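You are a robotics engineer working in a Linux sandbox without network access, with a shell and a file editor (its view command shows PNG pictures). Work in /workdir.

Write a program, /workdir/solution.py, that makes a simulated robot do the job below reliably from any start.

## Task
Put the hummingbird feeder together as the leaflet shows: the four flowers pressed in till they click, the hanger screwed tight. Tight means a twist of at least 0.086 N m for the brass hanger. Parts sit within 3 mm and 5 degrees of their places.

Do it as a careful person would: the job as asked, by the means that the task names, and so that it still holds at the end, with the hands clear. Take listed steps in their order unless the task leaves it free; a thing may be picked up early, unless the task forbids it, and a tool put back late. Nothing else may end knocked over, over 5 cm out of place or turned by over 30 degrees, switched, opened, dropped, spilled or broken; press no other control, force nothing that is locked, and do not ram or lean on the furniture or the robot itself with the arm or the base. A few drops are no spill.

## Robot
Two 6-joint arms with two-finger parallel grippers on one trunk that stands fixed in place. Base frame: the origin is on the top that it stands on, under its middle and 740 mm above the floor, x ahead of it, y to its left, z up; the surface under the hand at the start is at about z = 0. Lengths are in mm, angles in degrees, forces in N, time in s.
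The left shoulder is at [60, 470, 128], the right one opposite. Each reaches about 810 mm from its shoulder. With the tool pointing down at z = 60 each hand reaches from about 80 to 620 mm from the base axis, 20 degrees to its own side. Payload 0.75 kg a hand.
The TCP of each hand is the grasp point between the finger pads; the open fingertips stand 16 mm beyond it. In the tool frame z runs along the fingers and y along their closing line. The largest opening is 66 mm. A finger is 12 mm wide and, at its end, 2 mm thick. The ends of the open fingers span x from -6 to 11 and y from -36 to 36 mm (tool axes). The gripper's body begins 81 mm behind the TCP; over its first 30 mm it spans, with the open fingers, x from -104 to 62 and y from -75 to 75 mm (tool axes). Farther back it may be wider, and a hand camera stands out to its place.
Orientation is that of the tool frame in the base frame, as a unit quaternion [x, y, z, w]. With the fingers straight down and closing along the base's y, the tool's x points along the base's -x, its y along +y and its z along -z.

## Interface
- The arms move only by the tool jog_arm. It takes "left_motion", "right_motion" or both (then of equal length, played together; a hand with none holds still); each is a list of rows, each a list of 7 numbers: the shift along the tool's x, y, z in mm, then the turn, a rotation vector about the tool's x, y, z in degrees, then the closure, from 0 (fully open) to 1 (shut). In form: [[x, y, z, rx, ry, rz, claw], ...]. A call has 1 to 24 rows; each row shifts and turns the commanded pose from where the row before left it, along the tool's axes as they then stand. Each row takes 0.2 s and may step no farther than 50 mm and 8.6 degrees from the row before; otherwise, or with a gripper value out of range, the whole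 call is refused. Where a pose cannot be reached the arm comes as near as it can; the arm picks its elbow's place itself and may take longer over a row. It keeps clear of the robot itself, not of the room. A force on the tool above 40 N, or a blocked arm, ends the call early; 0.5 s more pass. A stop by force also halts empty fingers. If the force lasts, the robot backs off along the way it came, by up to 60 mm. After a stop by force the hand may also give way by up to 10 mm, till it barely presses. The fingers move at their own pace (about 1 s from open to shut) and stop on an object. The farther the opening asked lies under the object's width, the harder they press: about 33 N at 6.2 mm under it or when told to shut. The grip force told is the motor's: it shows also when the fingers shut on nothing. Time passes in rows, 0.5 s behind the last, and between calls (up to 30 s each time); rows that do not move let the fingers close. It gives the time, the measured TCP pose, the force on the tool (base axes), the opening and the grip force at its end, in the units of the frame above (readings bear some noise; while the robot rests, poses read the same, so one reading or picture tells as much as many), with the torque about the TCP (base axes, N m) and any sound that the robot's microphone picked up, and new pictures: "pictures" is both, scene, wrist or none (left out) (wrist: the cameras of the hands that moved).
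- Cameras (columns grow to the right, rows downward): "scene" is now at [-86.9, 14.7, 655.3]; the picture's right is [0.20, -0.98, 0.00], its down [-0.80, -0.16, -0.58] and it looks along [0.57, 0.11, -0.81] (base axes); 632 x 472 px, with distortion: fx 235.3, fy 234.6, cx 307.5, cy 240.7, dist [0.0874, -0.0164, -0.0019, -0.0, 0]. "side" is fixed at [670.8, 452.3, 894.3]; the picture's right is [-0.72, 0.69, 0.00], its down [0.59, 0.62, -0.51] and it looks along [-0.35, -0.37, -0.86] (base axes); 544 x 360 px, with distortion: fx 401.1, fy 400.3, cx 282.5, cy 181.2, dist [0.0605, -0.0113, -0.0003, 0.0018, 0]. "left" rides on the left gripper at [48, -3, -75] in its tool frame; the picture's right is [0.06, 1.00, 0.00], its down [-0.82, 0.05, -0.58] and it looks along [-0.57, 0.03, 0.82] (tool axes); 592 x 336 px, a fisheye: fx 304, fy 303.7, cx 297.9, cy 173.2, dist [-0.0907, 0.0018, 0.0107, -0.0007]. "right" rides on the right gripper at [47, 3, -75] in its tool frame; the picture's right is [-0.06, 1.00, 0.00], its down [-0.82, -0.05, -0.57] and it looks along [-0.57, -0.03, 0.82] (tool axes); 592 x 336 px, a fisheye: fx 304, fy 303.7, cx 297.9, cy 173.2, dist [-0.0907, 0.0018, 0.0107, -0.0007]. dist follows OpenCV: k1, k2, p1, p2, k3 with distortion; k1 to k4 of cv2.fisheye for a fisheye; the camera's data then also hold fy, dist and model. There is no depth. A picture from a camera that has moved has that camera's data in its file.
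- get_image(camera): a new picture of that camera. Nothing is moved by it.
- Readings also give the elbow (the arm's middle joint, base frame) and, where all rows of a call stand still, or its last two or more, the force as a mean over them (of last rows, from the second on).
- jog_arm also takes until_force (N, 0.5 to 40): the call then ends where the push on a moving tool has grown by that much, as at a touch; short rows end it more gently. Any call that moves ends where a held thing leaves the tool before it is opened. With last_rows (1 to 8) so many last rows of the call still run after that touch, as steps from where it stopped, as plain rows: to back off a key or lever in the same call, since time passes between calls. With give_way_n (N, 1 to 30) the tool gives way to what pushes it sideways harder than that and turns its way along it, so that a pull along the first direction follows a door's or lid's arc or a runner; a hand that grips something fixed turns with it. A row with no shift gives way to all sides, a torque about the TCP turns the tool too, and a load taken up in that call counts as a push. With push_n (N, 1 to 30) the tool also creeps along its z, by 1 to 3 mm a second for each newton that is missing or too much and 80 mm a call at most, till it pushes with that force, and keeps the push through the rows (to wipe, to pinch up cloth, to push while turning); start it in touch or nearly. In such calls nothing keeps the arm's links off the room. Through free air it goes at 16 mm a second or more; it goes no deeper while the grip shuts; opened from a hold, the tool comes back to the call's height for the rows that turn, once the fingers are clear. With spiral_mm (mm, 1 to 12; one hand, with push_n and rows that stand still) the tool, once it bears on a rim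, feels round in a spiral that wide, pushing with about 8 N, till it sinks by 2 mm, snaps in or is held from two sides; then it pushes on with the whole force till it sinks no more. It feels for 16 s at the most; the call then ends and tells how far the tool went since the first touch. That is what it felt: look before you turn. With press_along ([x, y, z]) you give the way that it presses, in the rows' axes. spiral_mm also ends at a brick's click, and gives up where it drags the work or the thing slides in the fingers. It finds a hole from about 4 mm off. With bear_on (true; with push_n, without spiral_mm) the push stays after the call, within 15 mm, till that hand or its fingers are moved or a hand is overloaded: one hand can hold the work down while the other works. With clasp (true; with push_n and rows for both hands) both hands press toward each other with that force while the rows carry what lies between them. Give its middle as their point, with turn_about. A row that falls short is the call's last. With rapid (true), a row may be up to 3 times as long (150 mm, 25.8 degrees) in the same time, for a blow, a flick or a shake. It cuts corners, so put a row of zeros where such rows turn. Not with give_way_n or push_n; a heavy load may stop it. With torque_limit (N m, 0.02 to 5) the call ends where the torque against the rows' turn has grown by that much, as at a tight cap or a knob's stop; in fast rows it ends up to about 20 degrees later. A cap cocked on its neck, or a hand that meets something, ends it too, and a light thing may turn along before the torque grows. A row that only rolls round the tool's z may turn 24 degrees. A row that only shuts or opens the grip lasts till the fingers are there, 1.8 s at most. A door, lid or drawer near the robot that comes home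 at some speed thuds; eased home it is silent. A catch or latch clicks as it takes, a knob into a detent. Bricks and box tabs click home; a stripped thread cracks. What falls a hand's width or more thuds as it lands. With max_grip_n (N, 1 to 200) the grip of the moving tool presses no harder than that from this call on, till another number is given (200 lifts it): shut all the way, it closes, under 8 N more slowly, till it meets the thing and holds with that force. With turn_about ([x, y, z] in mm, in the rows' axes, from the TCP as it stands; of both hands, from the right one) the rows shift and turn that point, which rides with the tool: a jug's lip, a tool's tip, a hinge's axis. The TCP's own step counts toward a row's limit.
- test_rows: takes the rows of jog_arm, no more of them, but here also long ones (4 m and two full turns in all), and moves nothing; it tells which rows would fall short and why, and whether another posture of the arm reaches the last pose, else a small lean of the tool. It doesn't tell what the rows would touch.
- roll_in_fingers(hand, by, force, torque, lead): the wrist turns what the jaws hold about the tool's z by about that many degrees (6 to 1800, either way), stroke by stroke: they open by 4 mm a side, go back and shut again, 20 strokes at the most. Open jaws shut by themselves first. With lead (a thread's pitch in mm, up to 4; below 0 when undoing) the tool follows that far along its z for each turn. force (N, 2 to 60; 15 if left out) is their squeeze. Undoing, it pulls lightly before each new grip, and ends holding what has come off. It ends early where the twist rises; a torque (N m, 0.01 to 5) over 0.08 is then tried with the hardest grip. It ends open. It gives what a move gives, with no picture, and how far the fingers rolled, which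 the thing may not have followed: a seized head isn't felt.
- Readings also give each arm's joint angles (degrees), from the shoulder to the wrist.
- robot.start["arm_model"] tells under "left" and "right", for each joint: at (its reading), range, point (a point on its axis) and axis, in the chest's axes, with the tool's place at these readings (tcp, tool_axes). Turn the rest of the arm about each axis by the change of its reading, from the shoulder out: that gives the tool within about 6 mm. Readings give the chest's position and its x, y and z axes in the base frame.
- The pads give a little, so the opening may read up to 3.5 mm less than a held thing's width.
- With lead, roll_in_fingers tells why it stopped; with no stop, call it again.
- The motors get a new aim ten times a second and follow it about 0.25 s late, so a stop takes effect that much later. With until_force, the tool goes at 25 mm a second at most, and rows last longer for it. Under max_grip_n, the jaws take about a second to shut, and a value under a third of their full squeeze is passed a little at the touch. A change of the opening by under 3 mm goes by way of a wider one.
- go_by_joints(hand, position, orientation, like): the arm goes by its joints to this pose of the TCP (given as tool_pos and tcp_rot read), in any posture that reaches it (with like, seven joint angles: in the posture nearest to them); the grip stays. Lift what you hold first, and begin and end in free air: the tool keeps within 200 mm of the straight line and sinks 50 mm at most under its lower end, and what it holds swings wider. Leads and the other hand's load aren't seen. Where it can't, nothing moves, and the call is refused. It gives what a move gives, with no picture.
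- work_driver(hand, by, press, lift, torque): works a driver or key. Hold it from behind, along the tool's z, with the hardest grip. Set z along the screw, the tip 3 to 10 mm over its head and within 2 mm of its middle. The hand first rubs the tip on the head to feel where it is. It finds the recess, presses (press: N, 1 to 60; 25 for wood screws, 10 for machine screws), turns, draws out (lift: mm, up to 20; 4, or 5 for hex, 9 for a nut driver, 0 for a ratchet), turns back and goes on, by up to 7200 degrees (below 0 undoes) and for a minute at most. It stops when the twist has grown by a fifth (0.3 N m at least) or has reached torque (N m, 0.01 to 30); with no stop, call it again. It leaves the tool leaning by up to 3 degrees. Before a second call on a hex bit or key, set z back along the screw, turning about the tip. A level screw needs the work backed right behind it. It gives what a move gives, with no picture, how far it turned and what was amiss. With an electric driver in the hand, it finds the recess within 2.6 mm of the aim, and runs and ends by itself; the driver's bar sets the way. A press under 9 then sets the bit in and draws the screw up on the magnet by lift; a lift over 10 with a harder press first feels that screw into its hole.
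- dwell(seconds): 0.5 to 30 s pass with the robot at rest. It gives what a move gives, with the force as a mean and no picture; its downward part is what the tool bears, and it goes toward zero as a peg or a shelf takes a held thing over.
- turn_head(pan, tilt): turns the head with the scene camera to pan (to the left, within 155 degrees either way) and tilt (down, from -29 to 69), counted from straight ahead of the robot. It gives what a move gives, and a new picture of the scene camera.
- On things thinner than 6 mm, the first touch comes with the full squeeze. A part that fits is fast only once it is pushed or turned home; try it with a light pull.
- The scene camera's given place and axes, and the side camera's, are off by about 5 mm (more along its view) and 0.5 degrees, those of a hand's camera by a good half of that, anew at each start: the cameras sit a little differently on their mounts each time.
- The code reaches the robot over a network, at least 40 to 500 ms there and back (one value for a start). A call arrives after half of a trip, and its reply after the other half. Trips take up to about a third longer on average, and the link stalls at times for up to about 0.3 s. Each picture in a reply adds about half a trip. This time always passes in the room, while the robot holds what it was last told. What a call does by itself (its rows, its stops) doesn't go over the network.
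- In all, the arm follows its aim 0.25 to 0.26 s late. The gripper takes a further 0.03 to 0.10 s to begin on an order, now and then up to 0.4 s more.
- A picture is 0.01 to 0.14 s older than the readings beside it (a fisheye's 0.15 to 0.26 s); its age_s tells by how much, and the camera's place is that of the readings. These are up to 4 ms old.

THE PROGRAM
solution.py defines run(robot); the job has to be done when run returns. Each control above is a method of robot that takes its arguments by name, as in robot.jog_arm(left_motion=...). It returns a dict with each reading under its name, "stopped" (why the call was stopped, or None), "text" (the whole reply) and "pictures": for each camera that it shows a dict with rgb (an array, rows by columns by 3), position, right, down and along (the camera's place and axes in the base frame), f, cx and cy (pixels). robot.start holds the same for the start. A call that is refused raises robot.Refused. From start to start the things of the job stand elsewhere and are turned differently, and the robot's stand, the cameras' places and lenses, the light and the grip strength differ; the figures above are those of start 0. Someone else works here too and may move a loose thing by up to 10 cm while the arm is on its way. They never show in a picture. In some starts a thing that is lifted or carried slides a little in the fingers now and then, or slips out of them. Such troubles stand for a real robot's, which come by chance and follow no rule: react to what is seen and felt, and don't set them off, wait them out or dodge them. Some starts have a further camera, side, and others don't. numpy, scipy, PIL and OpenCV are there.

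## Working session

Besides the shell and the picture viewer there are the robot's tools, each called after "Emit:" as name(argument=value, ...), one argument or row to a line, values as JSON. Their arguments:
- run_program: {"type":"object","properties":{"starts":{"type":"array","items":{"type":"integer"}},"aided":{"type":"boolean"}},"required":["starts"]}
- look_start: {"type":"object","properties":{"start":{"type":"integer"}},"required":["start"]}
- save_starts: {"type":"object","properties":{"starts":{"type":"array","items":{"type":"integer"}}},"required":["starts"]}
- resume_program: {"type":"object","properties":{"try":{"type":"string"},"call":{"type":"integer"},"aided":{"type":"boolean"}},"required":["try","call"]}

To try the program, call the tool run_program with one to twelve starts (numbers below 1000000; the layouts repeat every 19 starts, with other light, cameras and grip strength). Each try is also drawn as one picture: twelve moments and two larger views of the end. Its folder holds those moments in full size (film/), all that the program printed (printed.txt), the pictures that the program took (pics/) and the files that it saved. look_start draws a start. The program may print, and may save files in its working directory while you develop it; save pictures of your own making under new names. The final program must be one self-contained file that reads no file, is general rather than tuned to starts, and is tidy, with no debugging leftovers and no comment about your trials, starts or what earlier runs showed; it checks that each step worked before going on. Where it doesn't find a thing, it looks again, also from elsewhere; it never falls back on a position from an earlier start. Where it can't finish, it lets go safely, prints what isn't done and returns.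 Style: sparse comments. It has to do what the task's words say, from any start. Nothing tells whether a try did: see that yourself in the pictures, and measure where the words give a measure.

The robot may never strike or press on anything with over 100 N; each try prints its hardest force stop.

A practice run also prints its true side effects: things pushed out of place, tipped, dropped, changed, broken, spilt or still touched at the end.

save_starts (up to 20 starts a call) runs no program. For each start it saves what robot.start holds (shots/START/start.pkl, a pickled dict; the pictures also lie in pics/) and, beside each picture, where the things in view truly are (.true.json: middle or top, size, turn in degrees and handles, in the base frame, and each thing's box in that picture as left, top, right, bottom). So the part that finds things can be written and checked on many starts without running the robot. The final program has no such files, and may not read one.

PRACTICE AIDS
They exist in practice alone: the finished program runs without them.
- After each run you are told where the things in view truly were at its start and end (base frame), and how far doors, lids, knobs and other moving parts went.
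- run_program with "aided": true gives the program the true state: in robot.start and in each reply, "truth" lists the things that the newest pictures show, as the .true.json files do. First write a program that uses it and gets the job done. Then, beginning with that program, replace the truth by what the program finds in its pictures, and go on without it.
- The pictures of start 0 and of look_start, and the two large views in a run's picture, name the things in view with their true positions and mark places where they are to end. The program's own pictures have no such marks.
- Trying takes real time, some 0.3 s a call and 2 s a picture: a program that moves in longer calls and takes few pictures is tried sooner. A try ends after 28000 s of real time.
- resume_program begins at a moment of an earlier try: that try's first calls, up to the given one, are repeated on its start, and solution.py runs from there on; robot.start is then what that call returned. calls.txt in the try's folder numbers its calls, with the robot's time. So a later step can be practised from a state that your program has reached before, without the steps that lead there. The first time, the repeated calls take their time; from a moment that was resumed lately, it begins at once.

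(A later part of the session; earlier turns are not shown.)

```bash
cd /workdir && ls && cmp solution.py old/solution_023.py && echo same && wc -l src/*.py && cat sub.py && diff -r src old/src_023
```

```text
__pycache__
an1.py
build.sh
dev.py
e1.py
e2.py
exp
kin.py
lg.py
mk.sh
mock.py
mont.py
obs.pkl
old
pics
plot.py
runs
shots
show.py
shp.py
sk.sh
solution.py
src
start0
sub.py
summ.py
t1.py
t10.py
t11.py
t12.py
t13.py
t14.py
t15.py
t16.py
t17.py
t18.py
t19.py
t2.py
t20.py
t21.py
t22.py
t23.py
t24.py
t25.py
t26.py
t27.py
t28.py
t29.py
t3.py
t30.py
t31.py
t32.py
t33.py
t34.py
t35.py
t36.py
t37.py
t38.py
t39.py
t4.py
t40.py
t41.py
t42.py
t43.py
t44.py
t45.py
t46.py
t47.py
t48.py
t49.py
t5.py
t50.py
t51.py
t52.py
t53.py
t54.py
t55.py
t56.py
t57.py
t58.py
t6.py
t7.py
t8.py
t9.py
v
same
  149 src/a_geom.py
  294 src/b_vision.py
  184 src/c_parts.py
  315 src/d_arm.py
  372 src/e_room.py
  112 src/f_plan.py
  450 src/g_job.py
 1876 total
def sub(f,a,b,n=1):
    f=f if '/' in f or '.' in f else [g for g in __import__('glob').glob('/workdir/src/%s_*.py'%f)][0]
    s=open(f).read(); assert s.count(a)>=1,(f,a); assert n==0 or s.count(a)==n,(f,a,s.count(a)); open(f,'w').write(s.replace(a,b))
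def between(f,a,b,new):
    f=[g for g in __import__('glob').glob('/workdir/src/%s_*.py'%f)][0]
    s=open(f).read(); assert s.count(a)==1,(f,a,s.count(a)); i=s.index(a); j=s.index(b,i+1) if b else len(s); open(f,'w').write(s[:i]+new+s[j:])
diff -r src/b_vision.py old/src_023/b_vision.py
7c7
<             'brass': [(-0.35, 1, -0.45), (0.5, 0, -0.5)], 'wood': [(1, 0, -1)], 'dark': [(-0.2, -0.3, -0.5)]}
---
>             'wood': [(1, 0, -1)], 'dark': [(-0.2, -0.3, -0.5)]}
diff -r src/c_parts.py old/src_023/c_parts.py
47d46
<     riding: bool = False    # it lies on the feeder, and its pose is known against that
92,94c91
<                      Grip(34, (3.5, 0, 12), 4.3, 30, (55, 135), yaw=90),
<                      Grip(11, (3.5, 0, 11), 18, 32, (-125, -55), cost=8),
<                      Grip(11, (3.5, 0, 11), 18, 32, (55, 125), cost=8)],
---
>                      Grip(34, (3.5, 0, 12), 4.3, 30, (55, 135), yaw=90)],
96d92
< HANGER_CORE = np.vstack([HANGER.shape.tubes[0][0][::8], rod(27 * UP, 49 * UP, 6), lathe((5.5, 4), (5.5, 17), n=6)])
167,184d162
< 
< 
< def triangulate(evidence, spots, core, random):
<     """The pose that lays the core's points best on the (view, image) pairs, found from the likeliest spots, and its score."""
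<     def support(points, blur):
<         return np.mean([view.sample(cv2.GaussianBlur(image, (0, 0), blur), view.project(points)).reshape(len(points), -1)
<                         for view, image in evidence], axis=(0, 2))
< 
<     middle, n = core.mean(axis=0), 30000
<     spots = spots[np.argsort(-support(spots, 2))[:150]]
<     R = Rotation.from_quat(random.normal(size=(n, 4))).as_matrix()
<     poses = Pose(random.choice(spots, n) - apply(R, random.choice(core - middle, n)), R)
<     for keep, spread in zip(np.geomspace(1500, 20, 40).astype(int), np.geomspace(6, 0.4, 40)):
<         scores = support(poses(core - middle), 1 + spread / 3).reshape(-1, 10)
<         leaders = (np.argmax(scores, axis=1) + 10 * np.arange(len(scores)))[np.argsort(-scores.max(axis=1))[:keep]]
<         steps = random.normal(size=(keep, 10, 6)) * np.outer(np.linspace(0, spread, 10), [1] * 3 + [0.05] * 3)
<         poses = poses[np.repeat(leaders, 10)].moved(steps.reshape(-1, 6))
<     return poses[0] * Pose(-middle), scores.max()
diff -r src/e_room.py old/src_023/e_room.py
243d242
<         self.random = np.random.default_rng(0)
270,271d268
<             if self.fallen and needed is HANGER and HANGER in self.missing(kinds):
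<                 self.look_over_feeder()
319,342d315
< 
<     def look_over_feeder(self):
<         """A hanger that has fallen among the flowers is half hidden and needs views from all round."""
<         room, evidence = self.room, []
<         for arm in room.arms:
<             for yaw, lean in ((-45, 15), (0, -10), (45, 15)):
<                 room.face(arm, room.base.pose(25 * UP), 250, lean, yaw)
<                 evidence.append(self.brass_in(arm.look()))
<             room.park(arm)
<         spots = room.base.pose(self.random.uniform([-110, -110, -15], [110, 110, 110], (30000, 3)))
<         pose, score = triangulate(evidence, spots, HANGER_CORE, self.random)
<         if score > 0.3:
<             room.loose.append(Thing(HANGER, pose, riding=True))
< 
<     def brass_in(self, view):
<         """The view set right by the feeder, and an image that is 1 on stray brass, 0 where some may hide, else -1."""
<         room, base = self.room, self.room.base
<         found = locate(room.isolate(view, base), base, 25, slack=8, tilt=1, spin=FIXED)
<         if found.good(0.5, 80):
<             view.pose = base.pose * found.pose.inv() * view.pose
<         rest = room.unexplained(view, [HANGER], 3).without([(BOARD, room.board)] if room.board is not None else [])
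<         behind_cup = view.silhouette(CUP.shape, room.feeder[-1].pose) > 0
<         brass = np.clip(view.channel('brass') / 0.05 - 1, np.where(behind_cup, -0.2, -1), 1)
<         return view, np.float32(brass * (rest.hidden == 0))
diff -r src/f_plan.py old/src_023/f_plan.py
47c47
<                 costs[:, rows & (abs(wrap(angle(R[..., 1], pose.R[:, 1]) - grip.yaw, 180)) > 14)] = np.inf
---
>                 costs[:, rows & (abs(wrap(yaws - heading(pose.R[:, 1]) + 90 - grip.yaw, 180)) > 14)] = np.inf
diff -r src/g_job.py old/src_023/g_job.py
158c158
<         if thing.riding or thing.kind is HANGER and self.room.started(thing):
---
>         if thing.kind is HANGER and self.room.started(thing):
160c160
<             return hand_on(arm.grip, thing.pose, hand.R)
---
>             return hand_on(RING, thing.pose, hand.R)
```

```bash
cd /workdir && cat src/g_job.py
```

```text
# ---------------------------------------------------------------- the job

HOVER, DIP = 5.0, 6.5
TIGHT = 0.16


def reconcile(thing, base, sights, tilt):
    """The poses of a part and of the feeder's base from (view's number, view, part, fit), less each view's error."""
    centre = thing.pose.p
    spread = ([4] * 3 + [np.radians(tilt)] * 3 + [30, 30, 0.2, 0.002, 0.002, 1]
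              + [0.01, 0.01, 1.5, 0.007, 0.007, 0.001] + [2.1, 2.1, 1.5, 0.007, 0.007, 0.01])
    H, g = np.diag(1 / np.square(spread)), np.zeros(24)
    for k, view, part, found in sights:
        middle = Pose(part.shape.middle)
        guess = part.pose * middle
        J = np.zeros((6, 24))
        for first in (0 if part is thing else 6, 12 + 6 * k):
            J[:, first:first + 6] = np.eye(6)
            J[:3, first + 3:first + 6] = np.cross(np.eye(3), guess.p - centre).T
        weighted = J.T @ np.linalg.inv(found.spread(view))
        H += weighted @ J
        g += weighted @ guess.error_to(found.pose * middle)
    steps = np.linalg.solve(H, g).reshape(4, 6)
    return [Pose(centre + step[:3], exp(step[3:])) * part.pose.shifted(-centre)
            for part, step in zip((thing, base), steps)]


def squeezed(grip, in_hand):
    """How a part lies in the hand once the pads have centred it."""
    R = swing(in_hand.axis, in_hand.axis * [1, 0, 1]) @ in_hand.R
    if grip is RING:
        R = swing(R[:, 1], EY * np.sign(R[1, 1])) @ R
    return Pose(in_hand(grip.height * UP) * [1, 0, 1] - grip.height * R[:, 2], R)


class Job:
    def __init__(self, robot):
        self.robot = robot
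        self.arms = []
        self.arms += [Arm(robot, side, self.arms) for side in ('left', 'right')]
        self.room = Room(self.arms)
        self.finder, self.planner = Finder(robot, self.room), Planner(self.room)
        self.calibrated = False
        self.setbacks = self.misses = self.doubts = 0
        self.twists = []

    def remaining(self):
        return [kind for kind in STEPS for _ in range(kind.count - len(self.room.fitted(kind)))]

    def spare_clicks(self):
        """Flowers that have clicked and not popped out again, less those counted as fitted."""
        return sum(arm.clicks for arm in self.arms) - len(self.room.fitted(FLOWER))

    def run(self):
        rounds = 0
        while self.remaining() and self.setbacks < 12 and rounds < 70:
            rounds += 1
            self.planner.daring = min(3 * self.setbacks, 15)
            self.finder.viewpoint = VIEWPOINTS[max(self.setbacks - 1, 0) % len(VIEWPOINTS)]
            if self.attempt(self.advance, self.remaining()[0]):
                self.doubt_flowers()
            else:
                self.setbacks += 1
                self.finder.fallen = True
                for arm in self.arms:
                    self.attempt(self.recover, arm)
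        for arm in self.arms:
            if arm.held and not self.attempt(self.put_aside, arm):
                self.attempt(self.lower_and_let_go, arm)
            self.attempt(self.room.park, arm)
        undone = [kind.name for kind in self.remaining()] + ["a flower's click"] * -self.spare_clicks()
        print('Not done: ' + ', '.join(undone) if undone else 'The feeder is put together.')

    def doubt_flowers(self):
        """While a click is lacking, the flowers count as loose in turn, the latest first, and are pushed again."""
        flowers = self.room.fitted(FLOWER)
        if self.spare_clicks() >= 0:
            self.doubts = 0
        elif self.doubts < 2 * len(flowers):
            print('A click is lacking.')
            flower = flowers[0 if self.doubts else -1]
            self.room.feeder.remove(flower)
            self.room.loose.append(flower)
            self.doubts += 1

    def attempt(self, action, *arguments):
        try:
            action(*arguments)
            return True
        except (Setback, self.robot.Refused, ValueError, cv2.error) as setback:
            print('Setback:', setback)
            return False

    def advance(self, kind):
        """Looks round, then moves one thing: a part toward its seat, or the basin to where both arms reach it."""
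        room, planner = self.room, self.planner
        if not self.calibrated:
            self.finder.calibrate()
            self.calibrated = True
        self.finder.survey(kind)
        arm = next((arm for arm in self.arms if arm.held), None)
        thing = arm.held if arm else self.choose(kind)
        seats = [Pose(planner.basin_spot(thing)[0])] if thing.kind is BASIN else room.seats(thing.kind)
        if not arm:
            costs, hands = planner.ways(thing, thing.pose)
            if room.started(thing):
                return self.make_fast(thing, costs, hands)
            k, hold = planner.plan(thing, seats, costs)[:2]
            arm = self.arms[k]
            self.reach_for(arm, thing, thing.kind.holds[hold][0], hands[k, hold])
            self.close_on(arm, thing)
            arm.held, self.misses = thing, 0
            self.lift(arm)
        self.check_hold(arm, arm.look())
        slid = arm.grip is RING and norm(arm.in_hand(RING.height * UP) - RING.pinch) > 10
        target, hand, final = planner.plan(thing, seats, self.present_hold(arm), regrasp=slid or self.misses > 1)[2:]
        if final and thing.kind is not BASIN:
            self.mount(arm, target, hand)
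        else:
            self.set_down(arm, target, hand)

    def choose(self, kind):
        room, basin = self.room, self.room.feeder[0]
        between_arms = np.mean([arm.home.p for arm in self.arms], axis=0) - 80 * EX
        parts = sorted((thing for thing in room.loose if thing.kind is kind),
                       key=lambda thing: norm(thing.pose.p - between_arms))
        for part in parts:
            if room.started(part) or room.on_feeder(part) and self.planner.can_take(part):
                return part
        _, lack, present_lack = self.planner.basin_spot(basin)
        pressing = lack < 10 or kind is CUP or self.setbacks > 1
        if kind is not HANGER and present_lack > lack + (12 if pressing else 40) and self.planner.can_take(basin):
            return basin
        within_reach = list(filter(self.planner.can_take, parts))
        if not within_reach:
            for part in parts:
                self.finder.forget(part)
            raise Setback(f'no {kind.name} is ' + ('within reach' if parts else 'to be seen'))
        return within_reach[self.setbacks // 3 % len(within_reach)]

    # Taking and leaving

    def reach_for(self, arm, thing, grip, hand):
        self.room.park(self.room.partner(arm))
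        arm.opening = self.planner.opening(grip)
        self.room.travel(arm, hand.backed(60))
        arm.grip = grip
        for back in (22, 0):
            hand = self.retarget(arm, thing, hand)
            arm.line(hand.backed(back))
        if grip is not FINGERTIPS:
            arm.settle(self.retarget(arm, thing, hand, may_hide=True), 1.3)

    def retarget(self, arm, thing, hand, may_hide=False):
        """Looks at the thing again, and gives the hand's pose for where it is now. Up close the fingers may hide it."""
        if thing.riding or thing.kind is HANGER and self.room.started(thing):
            self.follow_feeder(arm, thing)
            return hand_on(arm.grip, thing.pose, hand.R)
        view, z = self.room.isolate(arm.look(), thing), thing.pose.p[2]
        heights = self.room.supports(thing.pose.p, 15) if thing.kind is HANGER and not stance(thing.pose) else []
        propped = z > 19 or min(abs(thing.pose.tilt - tilt) for tilt in thing.kind.tilts) > 6
        fits = [locate(view, thing, 25, (height - z) * UP, slack=(15, 15, 6), tilt=5 if propped else 1.5, yaw=8)
                for height in [height for height in heights if abs(height - z) < 20] or [z]]
        found = max(fits, key=lambda found: found.share)
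        if not (found.good(0.5) or found.good(0.4, 100)) or norm((found.pose.p - thing.pose.p) * LEVEL) > 22:
            if may_hide:
                return hand
            self.finder.forget(thing)
            raise Setback(f'the {thing.kind.name} is not where it was')
        pose, spin = turned_right(view, thing.kind, found).pose, 0
        if stance(pose) % 180 and stance(thing.pose) % 180:
            spin = heading(pose.axis) - heading(thing.pose.axis)
        elif arm.grip.yaw is not None:
            spin = wrap(heading(pose.R[:, 1]) + arm.grip.yaw - heading(hand.R[:, 1]), 180)
        self.room.place(thing, upright(pose.p, pose.yaw) if thing.kind is BASIN else pose)
        return hand_on(arm.grip, pose, turn(UP, spin) @ hand.R)

    def close_on(self, arm, thing):
        arm.open(0)
        arm.in_hand = squeezed(arm.grip, arm.pose.inv() * thing.pose)
        if abs(arm.width - arm.grip.width + 0.5) > 3.5:
            self.finder.forget(thing)
            raise Setback(f'the {thing.kind.name} is not properly gripped')

    def lift(self, arm):
        part = arm.pose * arm.in_hand
        on_rod = norm((part.p - self.room.feeder[0].pose.p) * LEVEL) < 10 and arm.held.kind is not BASIN
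        arm.line(arm.pose.shifted(max(20, on_rod * (arm.held.kind.mouth + 10 - part.p[2])) * UP))

    def check_hold(self, arm, view):
        """Sees how the thing lies in the fingers; it may have slid or swung."""
        thing = arm.held
        if not arm.holding:
            raise Setback(f'the {thing.kind.name} has left the fingers')
        view, shape, by_ring = self.room.isolate(view, thing), thing.kind.shape, arm.grip is RING
        options = dict(tilt=10, spin=FIXED if by_ring else 10)
        found = fit(view, shape, arm.pose * arm.in_hand, **options)
        if found.share < (0.25 if by_ring else 0.75) or found.count < 8:
            pinch = Pose(arm.grip.pinch)
            moves = (range(-15, 21, 5), 0) if by_ring else ([0, 7, 14], [0, -15, 15, -35, 35, -60, 60])
            guesses = [arm.pose * pinch * Pose(slide * UP, turn(EY, pivot)) * pinch.inv() * arm.in_hand
                       for slide, pivot in zip(*combinations(*moves))]
            found = max(found, search(view, shape, guesses, 8, keep=8, **options), key=Fit.merit)
        if found.good(0.5, 15):
            arm.in_hand = arm.pose.inv() * found.pose
        self.room.place(thing, arm.pose * arm.in_hand)
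        return found

    def present_hold(self, arm):
        """Costs by arm and hold that leave only the one nearest to how the thing is held."""
        axis, holds = arm.in_hand.axis, arm.held.kind.holds
        lean = np.degrees(np.arctan2(-axis[0], -axis[2]))
        off = [abs(wrap(lean - other)) + 1000 * (grip is not arm.grip) for grip, other in holds]
        costs = np.full((2, len(holds)), np.inf)
        costs[self.arms.index(arm), np.argmin(off)] = 0
        return costs

    def carrying_to(self, arm, target, hand):
        """The pose near that hand which has the held thing at the target's point and along its axis."""
        part = hand * arm.in_hand
        part = Pose(target.p, swing(part.axis, target.axis) @ part.R)
        if arm.held.kind is COVER:
            # The leaflet has the ports in line with the basin's spokes.
            part = Pose(part.p, turn(UP, wrap(self.room.feeder[0].pose.yaw - part.yaw, 30)) @ part.R)
        return part * arm.in_hand.inv()

    def set_down(self, arm, target, hand):
        thing = arm.held
        self.room.travel(arm, self.carrying_to(arm, target.shifted(20 * UP), hand))
        self.check_hold(arm, arm.look())
        arm.line(self.carrying_to(arm, target.shifted(6 * UP), arm.pose), 7)
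        arm.line(self.carrying_to(arm, target.shifted(-2 * UP), arm.pose), 3, learn=False)
        rest = arm.pose * arm.in_hand
        self.room.place(thing, Pose(rest.p * LEVEL + target.p * UP, swing(rest.axis, target.axis) @ rest.R))
        self.let_go(arm)
        self.finder.forget(thing)

    def let_go(self, arm):
        arm.held = None
        if arm.opening == 0:
            arm.press(2)
        arm.open(max(arm.grip.opening, min(arm.width + 10, OPENING) * (arm.opening == 0)))
        arm.grip = None
        arm.line(arm.chain.within_reach(arm.pose.backed(45)), 8)

    def recover(self, arm):
        """Brings the hand into free air after a setback, still holding what it carries."""
        thing = arm.held
        if thing:
            self.room.place(thing, arm.pose * arm.in_hand)
            if not self.room.started(thing):
                if arm.holding:
                    return self.lift(arm)
                self.room.place(thing, upright(thing.pose.p * LEVEL, thing.pose.yaw))
                self.finder.forget(thing)
        if arm.grip:
            self.let_go(arm)

    def put_aside(self, arm):
        kind = arm.held.kind
        spots = [kind.resting(spot, tilt, yaw) for spot in self.planner.free_spots(arm.held)
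                 for tilt in kind.tilts[:2] for yaw in range(0, 360 if tilt else 1, 45)]
        spots = spots or [kind.resting(arm.pose.p * LEVEL, 0, 0)]
        self.set_down(arm, *self.planner.plan(arm.held, spots, self.present_hold(arm))[2:4])

    def lower_and_let_go(self, arm):
        drop = self.room.gaps(arm.pose, arm.balls(), arm.held).min()
        arm.line(arm.pose.shifted(-excess(drop) * UP), learn=False)
        self.let_go(arm)

    # Putting together

    def watch(self, point, *arms):
        """Brings these hands' cameras to look on from the side."""
        for arm in arms:
            self.room.face(arm, point, 250, 30, self.finder.viewpoint[1])

    def measure(self, arm, thing):
        """Both hands' cameras tell where the thing is against the feeder."""
        room, base = self.room, self.room.base
        views = [arm.look(), room.partner(arm).look()]
        own = arm.held and self.check_hold(arm, views[0])
        tilt = FIXED if thing.kind is HANGER else 10
        sights = []
        for k, whole in enumerate(views):
            view, shift = room.isolate(whole, base), np.zeros(3)
            found = locate(view, base, 25, slack=6, tilt=1.5, spin=10)
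            if found.good(0.5, 80):
                sights.append((k, view, base, found))
                shift = found.pose.p - base.pose.p
            for flower in (part for part in room.feeder if part.kind is FLOWER):
                view = room.isolate(whole, flower)
                found = fit(view, flower.shape, flower.pose.shifted(shift), slack=4, tilt=1.5, spin=5)
                if found.good(0.75, 30):
                    sights.append((k, view, flower, found))
            view = room.isolate(whole, thing)
            found = own if own and not k else locate(view, thing, 8, shift, slack=6, tilt=tilt, spin=10)
            if found.good(0.4, 15):
                sights.append((k, view, thing, found))
        for subject in (base, thing):
            if not any(sight[2] is subject for sight in sights):
                if subject is not arm.held:
                    self.finder.forget(subject)
                raise Setback(f'the {subject.kind.name} is not to be seen')
        thing.pose, pose = reconcile(thing, base, sights, 5 * tilt)
        room.place(base, upright(pose.p * LEVEL + base.kind.seat * UP, pose.yaw))
        arm.in_hand = arm.pose.inv() * thing.pose

    def mount(self, arm, seat, hand):
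        thing, base = arm.held, self.room.base
        kind, on_base = thing.kind, base.pose.inv() * seat
        depth = kind.mouth - kind.seat
        self.room.travel(arm, self.carrying_to(arm, seat.shifted((depth + 18) * UP), hand))
        self.watch(seat.p * LEVEL + (0.6 * kind.mouth + 10) * UP, self.room.partner(arm))
        self.misses += 1
        self.enter(arm, on_base.shifted(depth * UP))
        if kind is HANGER:
            return self.screw(arm, thing)
        seat = base.pose * on_base
        arm.line(self.carrying_to(arm, seat.shifted(-UP), arm.pose), 5, learn=False)
        thing.pose = Pose(seat.p, (arm.pose * arm.in_hand).R)
        self.press_home(arm, thing)
        self.accept(arm, thing)

    def press_home(self, arm, thing):
        if thing.kind is not FLOWER:
            arm.press(7)
        for force in (9, 12, 15, 18):
            if thing.kind is FLOWER and self.spare_clicks() < 1:
                arm.press(force)
        self.let_go(arm)

    def enter(self, arm, mouth):
        """Lines the held part up over the mouth and dips it; after a miss it lifts and tries a little aside."""
        thing, base = arm.held, self.room.base
        for attempt in range(9):
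            aside = turn(UP, 137.5 * attempt) @ EX * (0.4 + 0.15 * attempt) * (attempt > 1)
            self.line_up(arm, mouth.shifted(aside))
            before = arm.q
            part = arm.pose(arm.in_hand.p)
            arm.dip(part, part[2] - (base.pose * mouth).p[2] + DIP)
            self.measure(arm, thing)
            off = thing.pose.p - (base.pose * mouth).p
            if off[2] < -1.7 and norm(off[:2]) < 6:
                return
            arm.follow(np.array([np.r_[arm.q[0], before[1] - 0.1, arm.q[2:]]]) + arm.bias, learn=False)
        raise Setback(f'the {thing.kind.name} does not go in')

    def line_up(self, arm, mouth):
        """Brings the held part a little above the mouth, onto the arc along which it will dip."""
        thing = arm.held
        for _ in range(6):
            self.measure(arm, thing)
            target, sinking = self.room.base.pose * mouth, arm.dip_per_degree(thing.pose.p)
            rise, height = sinking / sinking[2], thing.pose.p[2] - target.p[2]
            goal = self.carrying_to(arm, target.shifted(HOVER * rise), arm.pose)
            shift = target.p + height * rise - thing.pose.p
            if norm(shift) > 6 or abs(height - HOVER) > 4 or np.degrees(norm(arm.pose.error_to(goal)[3:])) > 2.2:
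                if self.room.gaps(goal, hand_balls(arm.width), thing).min() < 0:
                    raise Setback(f'no room to line up the {thing.kind.name}')
                arm.line(goal, 6)
            elif norm(shift) > 0.7:
                arm.nudge(thing.pose.p, shift)
            if norm(shift) < 1.5 and abs(height - HOVER) < 4:
                return

    def accept(self, arm, thing):
        """Counts the part as fitted once it is seen in its place. For a flower the click tells more than the eye."""
        room = self.room
        self.measure(arm, thing)
        off = min((thing.pose.p - seat.p for seat in room.seats(thing.kind)), key=norm)
        within = (2.5, 2.5, 5) if thing.kind is not FLOWER else (4, 7, 10) if self.spare_clicks() < 1 else 20
        if np.greater([norm(off[:2]), abs(off[2]), thing.pose.tilt], within).any():
            raise Setback(f'the {thing.kind.name} does not sit right')
        thing.pose = upright(thing.pose.p - off, thing.pose.yaw)
        if thing.kind is COVER:
            thing.shape = COVER_ON_BASIN
        room.loose.remove(thing)
        room.feeder.append(thing)
        self.setbacks = 0
        print(f'The {thing.kind.name} is in, seen {norm(off):.1f} mm from its place.')

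    def make_fast(self, thing, costs, hands):
        """Goes on with a part that is in the feeder: screws the hanger, or pushes a flower with the fingertips."""
        hold = thing.kind.holds.index((thing.kind.grips[0], 0))
        k = np.argmin(costs[:, hold])
        if np.isinf(costs[k, hold]):
            raise Setback(f'the {thing.kind.name} is out of reach')
        arm, grip = self.arms[k], RING if thing.kind is HANGER else FINGERTIPS
        self.reach_for(arm, thing, grip, hand_on(grip, thing.pose, hands.R[k, hold]))
        if thing.kind is HANGER:
            self.close_on(arm, thing)
            return self.screw(arm, thing)
        self.press_home(arm, thing)
        self.watch(thing.pose.p, self.room.partner(arm))
        self.accept(arm, thing)

    def screw(self, arm, hanger):
        """Half turns with regrips, pressing down so that the feeder does not turn along."""
        self.room.park(self.room.partner(arm))
        arm.held = None
        for _ in range(14):
            if self.stroke(arm, hanger):
                break
            arm.press(2)
            arm.open(50)
            arm.send([arm.aim - [0, 0, 0, 0, 0, 180]])
            self.follow_feeder(arm, hanger)
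            arm.settle(hand_on(RING, hanger.pose, hand_turn(heading(arm.pose.R[:, 1]) - 90)), 1.3)
            self.close_on(arm, hanger)
        else:
            raise Setback('the hanger does not get tight')
        self.let_go(arm)
        self.follow_feeder(arm, hanger)
        self.watch(hanger.pose.p, arm, self.room.partner(arm))
        self.accept(arm, hanger)

    def follow_feeder(self, arm, hanger):
        """The feeder may slide while the hanger is turned; the hanger stays on its axis."""
        base = self.room.base
        found = locate(self.room.isolate(arm.look(), base), base, 25, slack=(8, 8, 2), tilt=1, spin=FIXED)
        if found.good(0.5, 80):
            self.room.place(base, upright([*found.pose.p[:2], base.pose.p[2]], base.pose.yaw))
            hanger.pose = upright([*found.pose.p[:2], hanger.pose.p[2]], hanger.pose.yaw)

    def stroke(self, arm, hanger):
        """Turns the hanger about its own axis to the wrist's end; True once the twist shows that it is tight."""
        start, roll, done = arm.pose, arm.q[5], 0
        centre = Pose((start * arm.in_hand).p)
        while roll + done < 149:
            free = min(np.median(self.twists + [0.08] * 3), 0.14)
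            seating = np.mean(self.twists[-2:] or 0) > free + 0.06
            step = min(6 if seating else 30, 150 - roll - done)
            angles = np.linspace(done, done + step, int(step / 7.6) + 2)[bool(done):]
            path = arm.chain.joints(centre * Pose(R=turn(UP, -angles)) * centre.inv() * start, roll + angles)
            arm.send([arm.pushing_aim(q, 16 if seating else 12) for q in path - arm.bias], wait=1)
            done, pose = done + step, arm.pose * arm.in_hand
            hanger.pose = upright([*pose.p[:2], np.clip(pose.p[2], HANGER.seat, HANGER.seat + 4)], pose.yaw)
            if not arm.holding:
                raise Setback('the hanger has left the fingers')
            self.twists.append(arm.twist)
            if len(self.twists) > 3 and np.mean(self.twists[-3:]) > free + TIGHT:
                return True
        return False


def run(robot):
    Job(robot).run()
```

```bash
cd /workdir && cat src/e_room.py
```

```text
# ---------------------------------------------------------------- the table

CELL = 3.0
LEANING = 0.45   # the leaflet leans back by more than this
VIEWPOINTS = ((10, 0), (35, 0), (25, 40), (25, -40))   # lean and yaw of a hand that looks for a part
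XS, YS = np.arange(-30, 1000, CELL), np.arange(-780, 780, CELL)


def from_above(view, image, z):
    return view.sample(image, view.project(lattice(XS, YS, z)).reshape(len(XS), len(YS), 2))


def square(size):
    return np.ones((int(size / CELL),) * 2, np.uint8)


def pressure(gaps, margin):
    return (excess(margin, gaps) ** 2).sum(axis=-1)


class Room:
    """What stands where, and how the hands can move among it."""

    def __init__(self, arms):
        self.arms = arms
        self.loose, self.feeder = [], []
        self.board = self.table = self.tall = None
        # The trunk and the arms' feet, as (x, y, radius, top).
        self.fixtures = [(0, 0, 45, 900)]
        self.fixtures += [(*arm.chain.shoulder[:2], *size) for arm in arms for size in ((105, 30), (65, 175))]

    @property
    def things(self):
        return self.feeder + self.loose

    @property
    def base(self):
        """What the next part goes on."""
        return self.feeder[:2][-1]

    def partner(self, arm):
        return self.arms[1 - self.arms.index(arm)]

    def place(self, thing, pose):
        """Notes a thing's new pose; the parts of the feeder move as one."""
        change = pose * thing.pose.inv()
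        for part in self.feeder if thing in self.feeder else []:
            part.pose = change * part.pose
        thing.pose = pose

    def fitted(self, kind):
        return [part for part in self.feeder if part.kind is kind]

    def seats(self, kind):
        points = self.feeder[1].pose(PORTS) if kind is FLOWER else [self.feeder[0].pose.p]
        return [Pose(point * LEVEL + kind.seat * UP) for point in points
                if all(norm((point - part.pose.p) * LEVEL) > 20 for part in self.fitted(kind))]

    def started(self, thing):
        """True for a flower in a port or the hanger on the rod, which have yet to be made fast."""
        kind, pose = thing.kind, thing.pose
        return (kind in (FLOWER, HANGER) and len(self.feeder) > 1 and pose.tilt < 15 and pose.p[2] < kind.mouth - 2
                and any(norm((pose.p - seat.p) * [1, 1, 0.5]) < 7 for seat in self.seats(kind)))

    def supports(self, point, doubt):
        outside = self.from_board(point[None])[0] - 4
        heights = [0] * bool(outside > -doubt) + [BOARD_TOP] * bool(outside < doubt)
        if len(self.feeder) > 1 and norm((point - self.feeder[0].pose.p) * LEVEL) < 80 + doubt:
            heights += [FLOWER.mouth] + [kind.seat + 2 for kind in STEPS[1:] if self.seats(kind)][:1]
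        return heights

    def chart(self, view):
        """Finds the table top, and takes wide stretches that are not plain table (the leaflet, the wall) as tall."""
        shades = np.log(cv2.GaussianBlur(view.rgb, (0, 0), 1) + 0.1 * view.light)
        slope = np.hypot(*np.gradient(shades, axis=(0, 1))).max(axis=2)
        usual = np.median(view.sample(slope, view.project(lattice(range(120, 480, 10), range(-300, 300, 10), 0))))
        labels = ndimage.label(cv2.morphologyEx(np.uint8(slope < max(3 * usual, 0.015)), cv2.MORPH_OPEN, disc(7)))[0]
        plain = np.uint8(labels == 1 + np.argmax(np.bincount(labels.ravel())[1:])) * np.uint8(255)
        outline = cv2.convexHull(cv2.findNonZero(from_above(view, plain, 0)))
        self.table = cv2.fillConvexPoly(np.zeros((len(XS), len(YS)), np.uint8), outline, 1)
        other = from_above(view, ~plain & ~view.hidden, 0) > 127
        for thing in self.things:
            other &= np.hypot(XS[:, None] - thing.pose.p[0], YS - thing.pose.p[1]) > thing.kind.radius
        tall = cv2.erode(cv2.morphologyEx(np.uint8(other), cv2.MORPH_OPEN, square(270)), disc(5))
        tall[XS < 400] = 0
        self.tall = np.minimum(cv2.distanceTransform(1 - tall, cv2.DIST_L2, 5) * CELL, 500)

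    def find_board(self, view):
        wood = np.uint8(from_above(view, view.mask('wood'), BOARD_TOP) > 127) & self.table & (self.tall > 0)
        wood = cv2.morphologyEx(cv2.morphologyEx(wood, cv2.MORPH_CLOSE, disc(7)), cv2.MORPH_OPEN, disc(17))
        outlines = cv2.findContours(wood, cv2.RETR_EXTERNAL, cv2.CHAIN_APPROX_SIMPLE)[0]
        for outline in sorted(outlines, key=cv2.contourArea):
            corners = np.array([XS[0], YS[0]]) + CELL * cv2.boxPoints(cv2.minAreaRect(outline))[:, ::-1]
            sides = np.array(sorted(np.diff(corners[:3], axis=0), key=norm, reverse=True))
            if abs(norm(sides) - 2 * BOARD_HALF).max() < 45:
                self.board = upright([*corners.mean(axis=0), 0], heading(sides[0]))
                self.refit_board(view)

    def refit_board(self, view):
        options = dict(slack=(8, 8, 0.3), tilt=0.2, spin=2)
        fits = fit(view, BOARD, self.board, **options), search(view, BOARD, [self.board], 45, **options)
        found = max(fits, key=Fit.merit)
        if found.good(0.5, 60):
            self.board = upright(found.pose.p * LEVEL, found.pose.yaw)

    def from_tall(self, points):
        if self.tall is None:
            return np.full(points.shape[:-1], 500.0)
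        cells = (points[..., 1::-1] - [YS[0], XS[0]]) / CELL
        return View.sample(self.tall, cells.reshape(-1, *cells.shape[-2:]), outside=500).reshape(points.shape[:-1])

    def from_board(self, points):
        if self.board is None:
            return np.full(points.shape[:-1], 500.0)
        outside = abs(self.board.inv()(points)[..., :2]) - BOARD_HALF
        return norm(excess(outside)) + np.minimum(outside.max(axis=-1), 0)

    def leads(self, view, kind):
        """Points toward which the view shows a patch like that kind's, the clearest first."""
        inner, outer = kind.footprint
        ticks = np.arange(-int(outer / CELL) - 8, int(outer / CELL) + 9) * CELL
        r = np.hypot(ticks, ticks[:, None])
        core, guard = (r >= inner) & (r <= outer), (r > outer + 10) & (r < outer + 22)
        colour = from_above(view, view.mask(kind.shape.colour) & ~view.hidden, kind.marks[0])
        score = cv2.filter2D(np.float32(colour) / 255, -1, core / core.sum() - guard / guard.sum())
        score *= self.table & (self.tall > 0) & (XS[:, None] < 700)
        points = []
        while score.max() > 0.15 and len(points) < 9:
            i, j = np.unravel_index(np.argmax(score), score.shape)
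            points.append(np.array([XS[i], YS[j], kind.marks[0]]))
            score[np.hypot(XS[:, None] - XS[i], YS - YS[j]) < outer + 12] = 0
        return points

    def isolate(self, view, thing):
        """The view without whatever might be taken for that thing or might hide it."""
        others = [(other.kind.shape, other.pose) for other in self.things if other not in [thing] + self.feeder[:2]]
        return view.without([(shape, pose) for shape, pose in others if thing.shape.colour in ('red', shape.colour)])

    def unexplained(self, view, kinds, margin):
        """The view without the known things of those kinds' colour; the basin and the cover may lie on each other."""
        colour = kinds[0].shape.colour
        pieces = [(shape, thing.pose) for thing in self.things for shape in (thing.kind.shape, thing.kind.shape.inset)]
        alike = [(shape, pose) for shape, pose in pieces if shape and shape.colour == colour != 'red']
        return view.without(alike, margin)

    def gaps(self, poses, outline, ignore=None):
        """For each pose of this outline of balls: its gap to the table, then to each thing in the room."""
        points, radii = np.float32(poses(outline[:, :3])), outline[:, 3]
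        x, y, z = np.moveaxis(points, -1, 0)

        def gap(level, top):
            return (np.maximum(level, z - top) - radii).min(axis=-1)

        def to_post(cx, cy, radius, top):
            return gap(np.hypot(x - cx, y - cy) - radius, top)

        gaps = [gap(-np.inf, 0), gap(self.from_tall(points - LEANING * z[..., None] * EX) - 8, 290),
                gap(self.from_board(points), BOARD_TOP)] + [to_post(*fixture) for fixture in self.fixtures]
        for thing in self.things:
            if thing is not ignore and not (ignore in self.feeder and thing in self.feeder):
                discs = [(r, *thing.pose(height * UP)) for r, height in thing.kind.outline]
                slant = norm(thing.pose.axis[:2])
                gaps.append(np.min([to_post(cx, cy, r, cz + r * slant) for r, cx, cy, cz in discs], axis=0))
        return np.stack(gaps, axis=-1)

    def touches(self, pose, outline):
        return self.gaps(pose, outline)[2:].min() < 0

    def on_feeder(self, thing):
        return norm((thing.pose(thing.shape.points) - self.feeder[0].pose.p) * LEVEL).min() < BASIN.radius

    def gap_to_partner(self, arm, poses, outline):
        other = self.partner(arm)
        hand, (_, _, joints) = other.balls(), other.chain.frames(other.q + other.bias)
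        body = np.vstack([np.c_[other.pose(hand[:, :3]), hand[:, 3]], balls(rod(joints[2], joints[3], 8), 45)])
        if other.held:
            body = np.vstack([body - [0, 0, sinking, 0] for sinking in (0, 20, 40)])
        distance, nearest = cKDTree(body[:, :3]).query(poses(outline[:, :3]))
        return (distance - body[nearest, 3] - outline[:, 3]).min(axis=-1)[..., None]

    def travel(self, arm, goal):
        """Goes up, across and down; no higher than needed, so that what slips does not fall far."""
        chain, outline = arm.chain, arm.balls()
        start, end = arm.q + arm.bias, chain.joints(goal)
        if not chain.allows(end - arm.bias, 1.5):
            raise Setback(f'the {arm.side} arm cannot reach')
        ends = chain.pose(np.array([start, end]))
        all_known = len(self.things) == 1 + sum(kind.count for kind in STEPS)
        floor = 25 if arm.held and all_known else 115
        routes = []
        for height in range(0, 331, 22):
            raised = chain.within_reach(ends.shifted(excess(height, ends.p[:, 2:]) * UP))
            tops = chain.joints(raised, np.array([start[5], end[5]]))
            way = np.linspace(*tops, 16), np.linspace(start, tops[0], 4), np.linspace(end, tops[1], 4)
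            poses = chain.pose(np.vstack(way))
            gaps = np.c_[self.gaps(poses, outline, arm.held), self.gap_to_partner(arm, poses, outline)]
            across, legs, given = gaps[:16].min(axis=0), gaps[16:].min(axis=0), gaps[[16, 20]].min(axis=0)
            cost = (height + pressure(across[:1], floor) + pressure(across[1:], 28)
                    + 10 * pressure(legs, np.minimum(given, 15)))
            clear = np.minimum(across, legs + 3) > np.minimum(given - 2, 0)
            if clear.all() and chain.allows(tops - arm.bias, 1.5).all():
                routes.append((cost, [top for top, q in zip(tops, (start, end)) if abs(top - q).max() > 0.1] + [end]))
        if not routes:
            raise Setback(f'no clear way for the {arm.side} arm')
        arm.follow(np.array(min(routes, key=lambda route: route[0])[1]))

    def face(self, arm, point, distance, lean, yaw=0):
        """Brings the hand's camera to look at the point, as nearly from that side as there is room."""
        yaws, leans, farther = combinations(np.arange(-90, 91, 15), np.arange(-30, 56, 5), [0, 35, 70])
        R = hand_turn(heading(point - arm.chain.shoulder) + yaws, leans)
        hands = Pose(point - apply(R, arm.mount.p + np.outer(distance + farther, SIGHT)), R)
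        gaps = np.c_[self.gaps(hands, arm.balls(), arm.held), self.gap_to_partner(arm, hands, arm.balls())]
        sight = balls(arm.mount.p + np.outer(np.linspace(0, distance - 35, 12), SIGHT), 0)
        cost = (arm.chain.strain(hands) + ((leans - lean) / 8) ** 2 + ((yaws - yaw) / 25) ** 2 + (farther / 30) ** 2
                + pressure(gaps[:, :1], 110) / 50 + pressure(gaps[:, 1:], 40) / 50
                + pressure(self.gap_to_partner(arm, hands, sight), 20) / 20)
        cost[(gaps.min(axis=1) < 8) | (gaps[:, -1] < 25)] = np.inf
        if np.isinf(cost.min()):
            raise Setback(f'the {arm.side} hand has no room to look')
        self.travel(arm, hands[np.argmin(cost)])

    def park(self, *arms):
        """The hand that is farther from the feeder leaves first."""
        for arm in sorted(arms, key=lambda arm: -sum(norm(arm.pose.p - part.pose.p) for part in self.feeder)):
            if abs(arm.q + arm.bias - arm.chain.joints(arm.home)).max() > 8:
                self.travel(arm, arm.home)
            if not arm.in_step:
                arm.go_home_by_joints()
            if not arm.grip:
                arm.opening = OPENING


class Finder:
    """Keeps the room up to date: the head camera gives leads, and a hand's camera follows them up."""

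    def __init__(self, robot, room):
        self.robot, self.room = robot, room
        self.calibration = Calibration(room.arms)
        self.hints, self.viewpoint = [], VIEWPOINTS[0]
        self.basin_seen = self.fallen = False
        self.random = np.random.default_rng(0)

    def missing(self, kinds):
        if BASIN in kinds:
            return [] if self.basin_seen else [BASIN]
        return [kind for kind in kinds if sum(thing.kind is kind for thing in self.room.things) < kind.count]

    def forget(self, thing):
        if thing in self.room.feeder:
            self.basin_seen, self.room.feeder[0].place = False, None
        elif thing in self.room.loose:
            self.room.loose.remove(thing)
        self.hints.append((thing.kind, thing.pose(thing.shape.middle)))

    def survey(self, needed, groups=([BASIN], [COVER], [CUP], [FLOWER, HANGER])):
        room = self.room
        room.park(*room.arms)
        view = View(self.robot.turn_head(pan=0, tilt=55)['pictures']['scene']).without_robot()
        room.chart(view)
        if room.board is None:
            room.find_board(view)
        for thing in room.feeder[:1] + room.loose:
            held = any(arm.held is thing for arm in room.arms)
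            if not (held or room.started(thing) or self.still_there(view, thing)):
                self.forget(thing)
        hints, self.hints = self.hints, []
        for kinds in groups:
            if self.fallen and needed is HANGER and HANGER in self.missing(kinds):
                self.look_over_feeder()
            for point in self.places_to_look(view, kinds, [point for kind, point in hints if kind in kinds], needed):
                if not self.missing(kinds):
                    break
                self.inspect(point, kinds)
            if not room.feeder:
                raise Setback('the basin is not to be seen')

    def still_there(self, view, thing):
        marks = view.project(thing.pose(np.outer(thing.kind.marks, UP)))
        return any(norm(view.project(point) - marks).min() < 8 for point in self.room.leads(view, thing.kind))

    def places_to_look(self, view, kinds, hints, needed):
        room = self.room
        for point in room.leads(room.unexplained(view, kinds, 5), kinds[-1]):
            if room.unexplained(view, kinds, 6).shows(view.project([point]))[0]:
                yield point
        yield from hints
        if room.board is not None and HANGER in kinds:
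            yield from room.board([[-55, 0, 30], [55, 0, 30]])
        for point in sorted(lattice(range(150, 601, 150), range(-450, 451, 150), 15), key=lambda p: norm(p - 300 * EX)):
            if BASIN not in kinds and (needed not in kinds or any(thing.kind is needed for thing in room.loose)):
                break
            if room.from_tall(point[None])[0] > 0 and room.gaps(Pose(point), balls(20 * UP, 0))[3:8].min() > 20:
                yield point

    def inspect(self, point, kinds):
        room = self.room
        arm = min(room.arms, key=lambda arm: norm(point - arm.chain.shoulder) + 1000 * bool(arm.held))
        lean, yaw = self.viewpoint
        room.face(arm, point, *((290, 30) if BASIN in kinds else (240, lean)), yaw)
        view = arm.look()
        if room.from_board(point[None])[0] < 80:
            room.refit_board(view)
        while self.missing(kinds):
            rest = room.unexplained(view, kinds, 3)
            spots = [spot for spot in room.leads(rest, self.missing(kinds)[-1])
                     if angle(spot - view.pose.p, point - view.pose.p) < 26]
            sightings = (recognise(rest, self.missing(kinds), spot, room, self.fallen) for spot in spots[:4])
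            kind, found = next(filter(None, sightings), (None, None))
            if kind is None:
                break
            if kind is not BASIN:
                room.loose.append(Thing(kind, found.pose))
            elif not room.feeder:
                room.feeder.append(Thing(kind, upright(found.pose.p * LEVEL, found.pose.yaw)))
            self.basin_seen |= kind is BASIN
            self.register(room.feeder[0] if kind is BASIN else room.loose[-1], [(arm, view, found)])

    def look_over_feeder(self):
        """A hanger that has fallen among the flowers is half hidden and needs views from all round."""
        room, evidence = self.room, []
        for arm in room.arms:
            for yaw, lean in ((-45, 15), (0, -10), (45, 15)):
                room.face(arm, room.base.pose(25 * UP), 250, lean, yaw)
                evidence.append(self.brass_in(arm.look()))
            room.park(arm)
        spots = room.base.pose(self.random.uniform([-110, -110, -15], [110, 110, 110], (30000, 3)))
        pose, score = triangulate(evidence, spots, HANGER_CORE, self.random)
        if score > 0.3:
            room.loose.append(Thing(HANGER, pose, riding=True))

    def brass_in(self, view):
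        """The view set right by the feeder, and an image that is 1 on stray brass, 0 where some may hide, else -1."""
        room, base = self.room, self.room.base
        found = locate(room.isolate(view, base), base, 25, slack=8, tilt=1, spin=FIXED)
        if found.good(0.5, 80):
            view.pose = base.pose * found.pose.inv() * view.pose
        rest = room.unexplained(view, [HANGER], 3).without([(BOARD, room.board)] if room.board is not None else [])
        behind_cup = view.silhouette(CUP.shape, room.feeder[-1].pose) > 0
        brass = np.clip(view.channel('brass') / 0.05 - 1, np.where(behind_cup, -0.2, -1), 1)
        return view, np.float32(brass * (rest.hidden == 0))

    def register(self, thing, sights):
        """Takes a thing's pose from (arm, view, fit) triples; True if they also served to calibrate the arms."""
        for _, _, found in sights:
            spin = (found.pose.inv() * thing.pose).yaw
            found.pose = found.pose * upright([0, 0, 0], spin - wrap(spin, thing.kind.period))
        pose = sights[0][2].pose
        on_table = thing.kind is BASIN or thing.kind is COVER and pose.p[2] < 8 and pose.tilt < 4
        used = on_table and self.calibration.add(thing, sights)
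        if on_table:
            pose = self.calibration.pose(thing.place) if used else upright(pose.p * LEVEL, pose.yaw)
        self.room.place(thing, pose)
        return used

    def calibrate(self):
        """Each hand looks at its own fingers, then both look at the basin together from several sides."""
        room = self.room
        room.park(*room.arms)
        for arm in room.arms:
            arm.find_fingers()
        room.feeder, self.basin_seen, self.calibration = [], False, Calibration(room.arms)
        self.survey(None, [[BASIN]])
        basin = room.feeder[0]
        for yaw, lean in ((0, 30), (-35, 35), (35, 25)):
            for arm in room.arms:
                room.face(arm, basin.pose(20 * UP), 290, lean, yaw)
            views = [(arm, arm.look()) for arm in room.arms]
            sights = [(arm, view, turned_right(view, BASIN, locate(view, basin, 120, tilt=8))) for arm, view in views]
            if not all(found.good(0.6, 100) for _, _, found in sights) or not self.register(basin, sights):
                raise Setback('the views of the basin do not agree')
```

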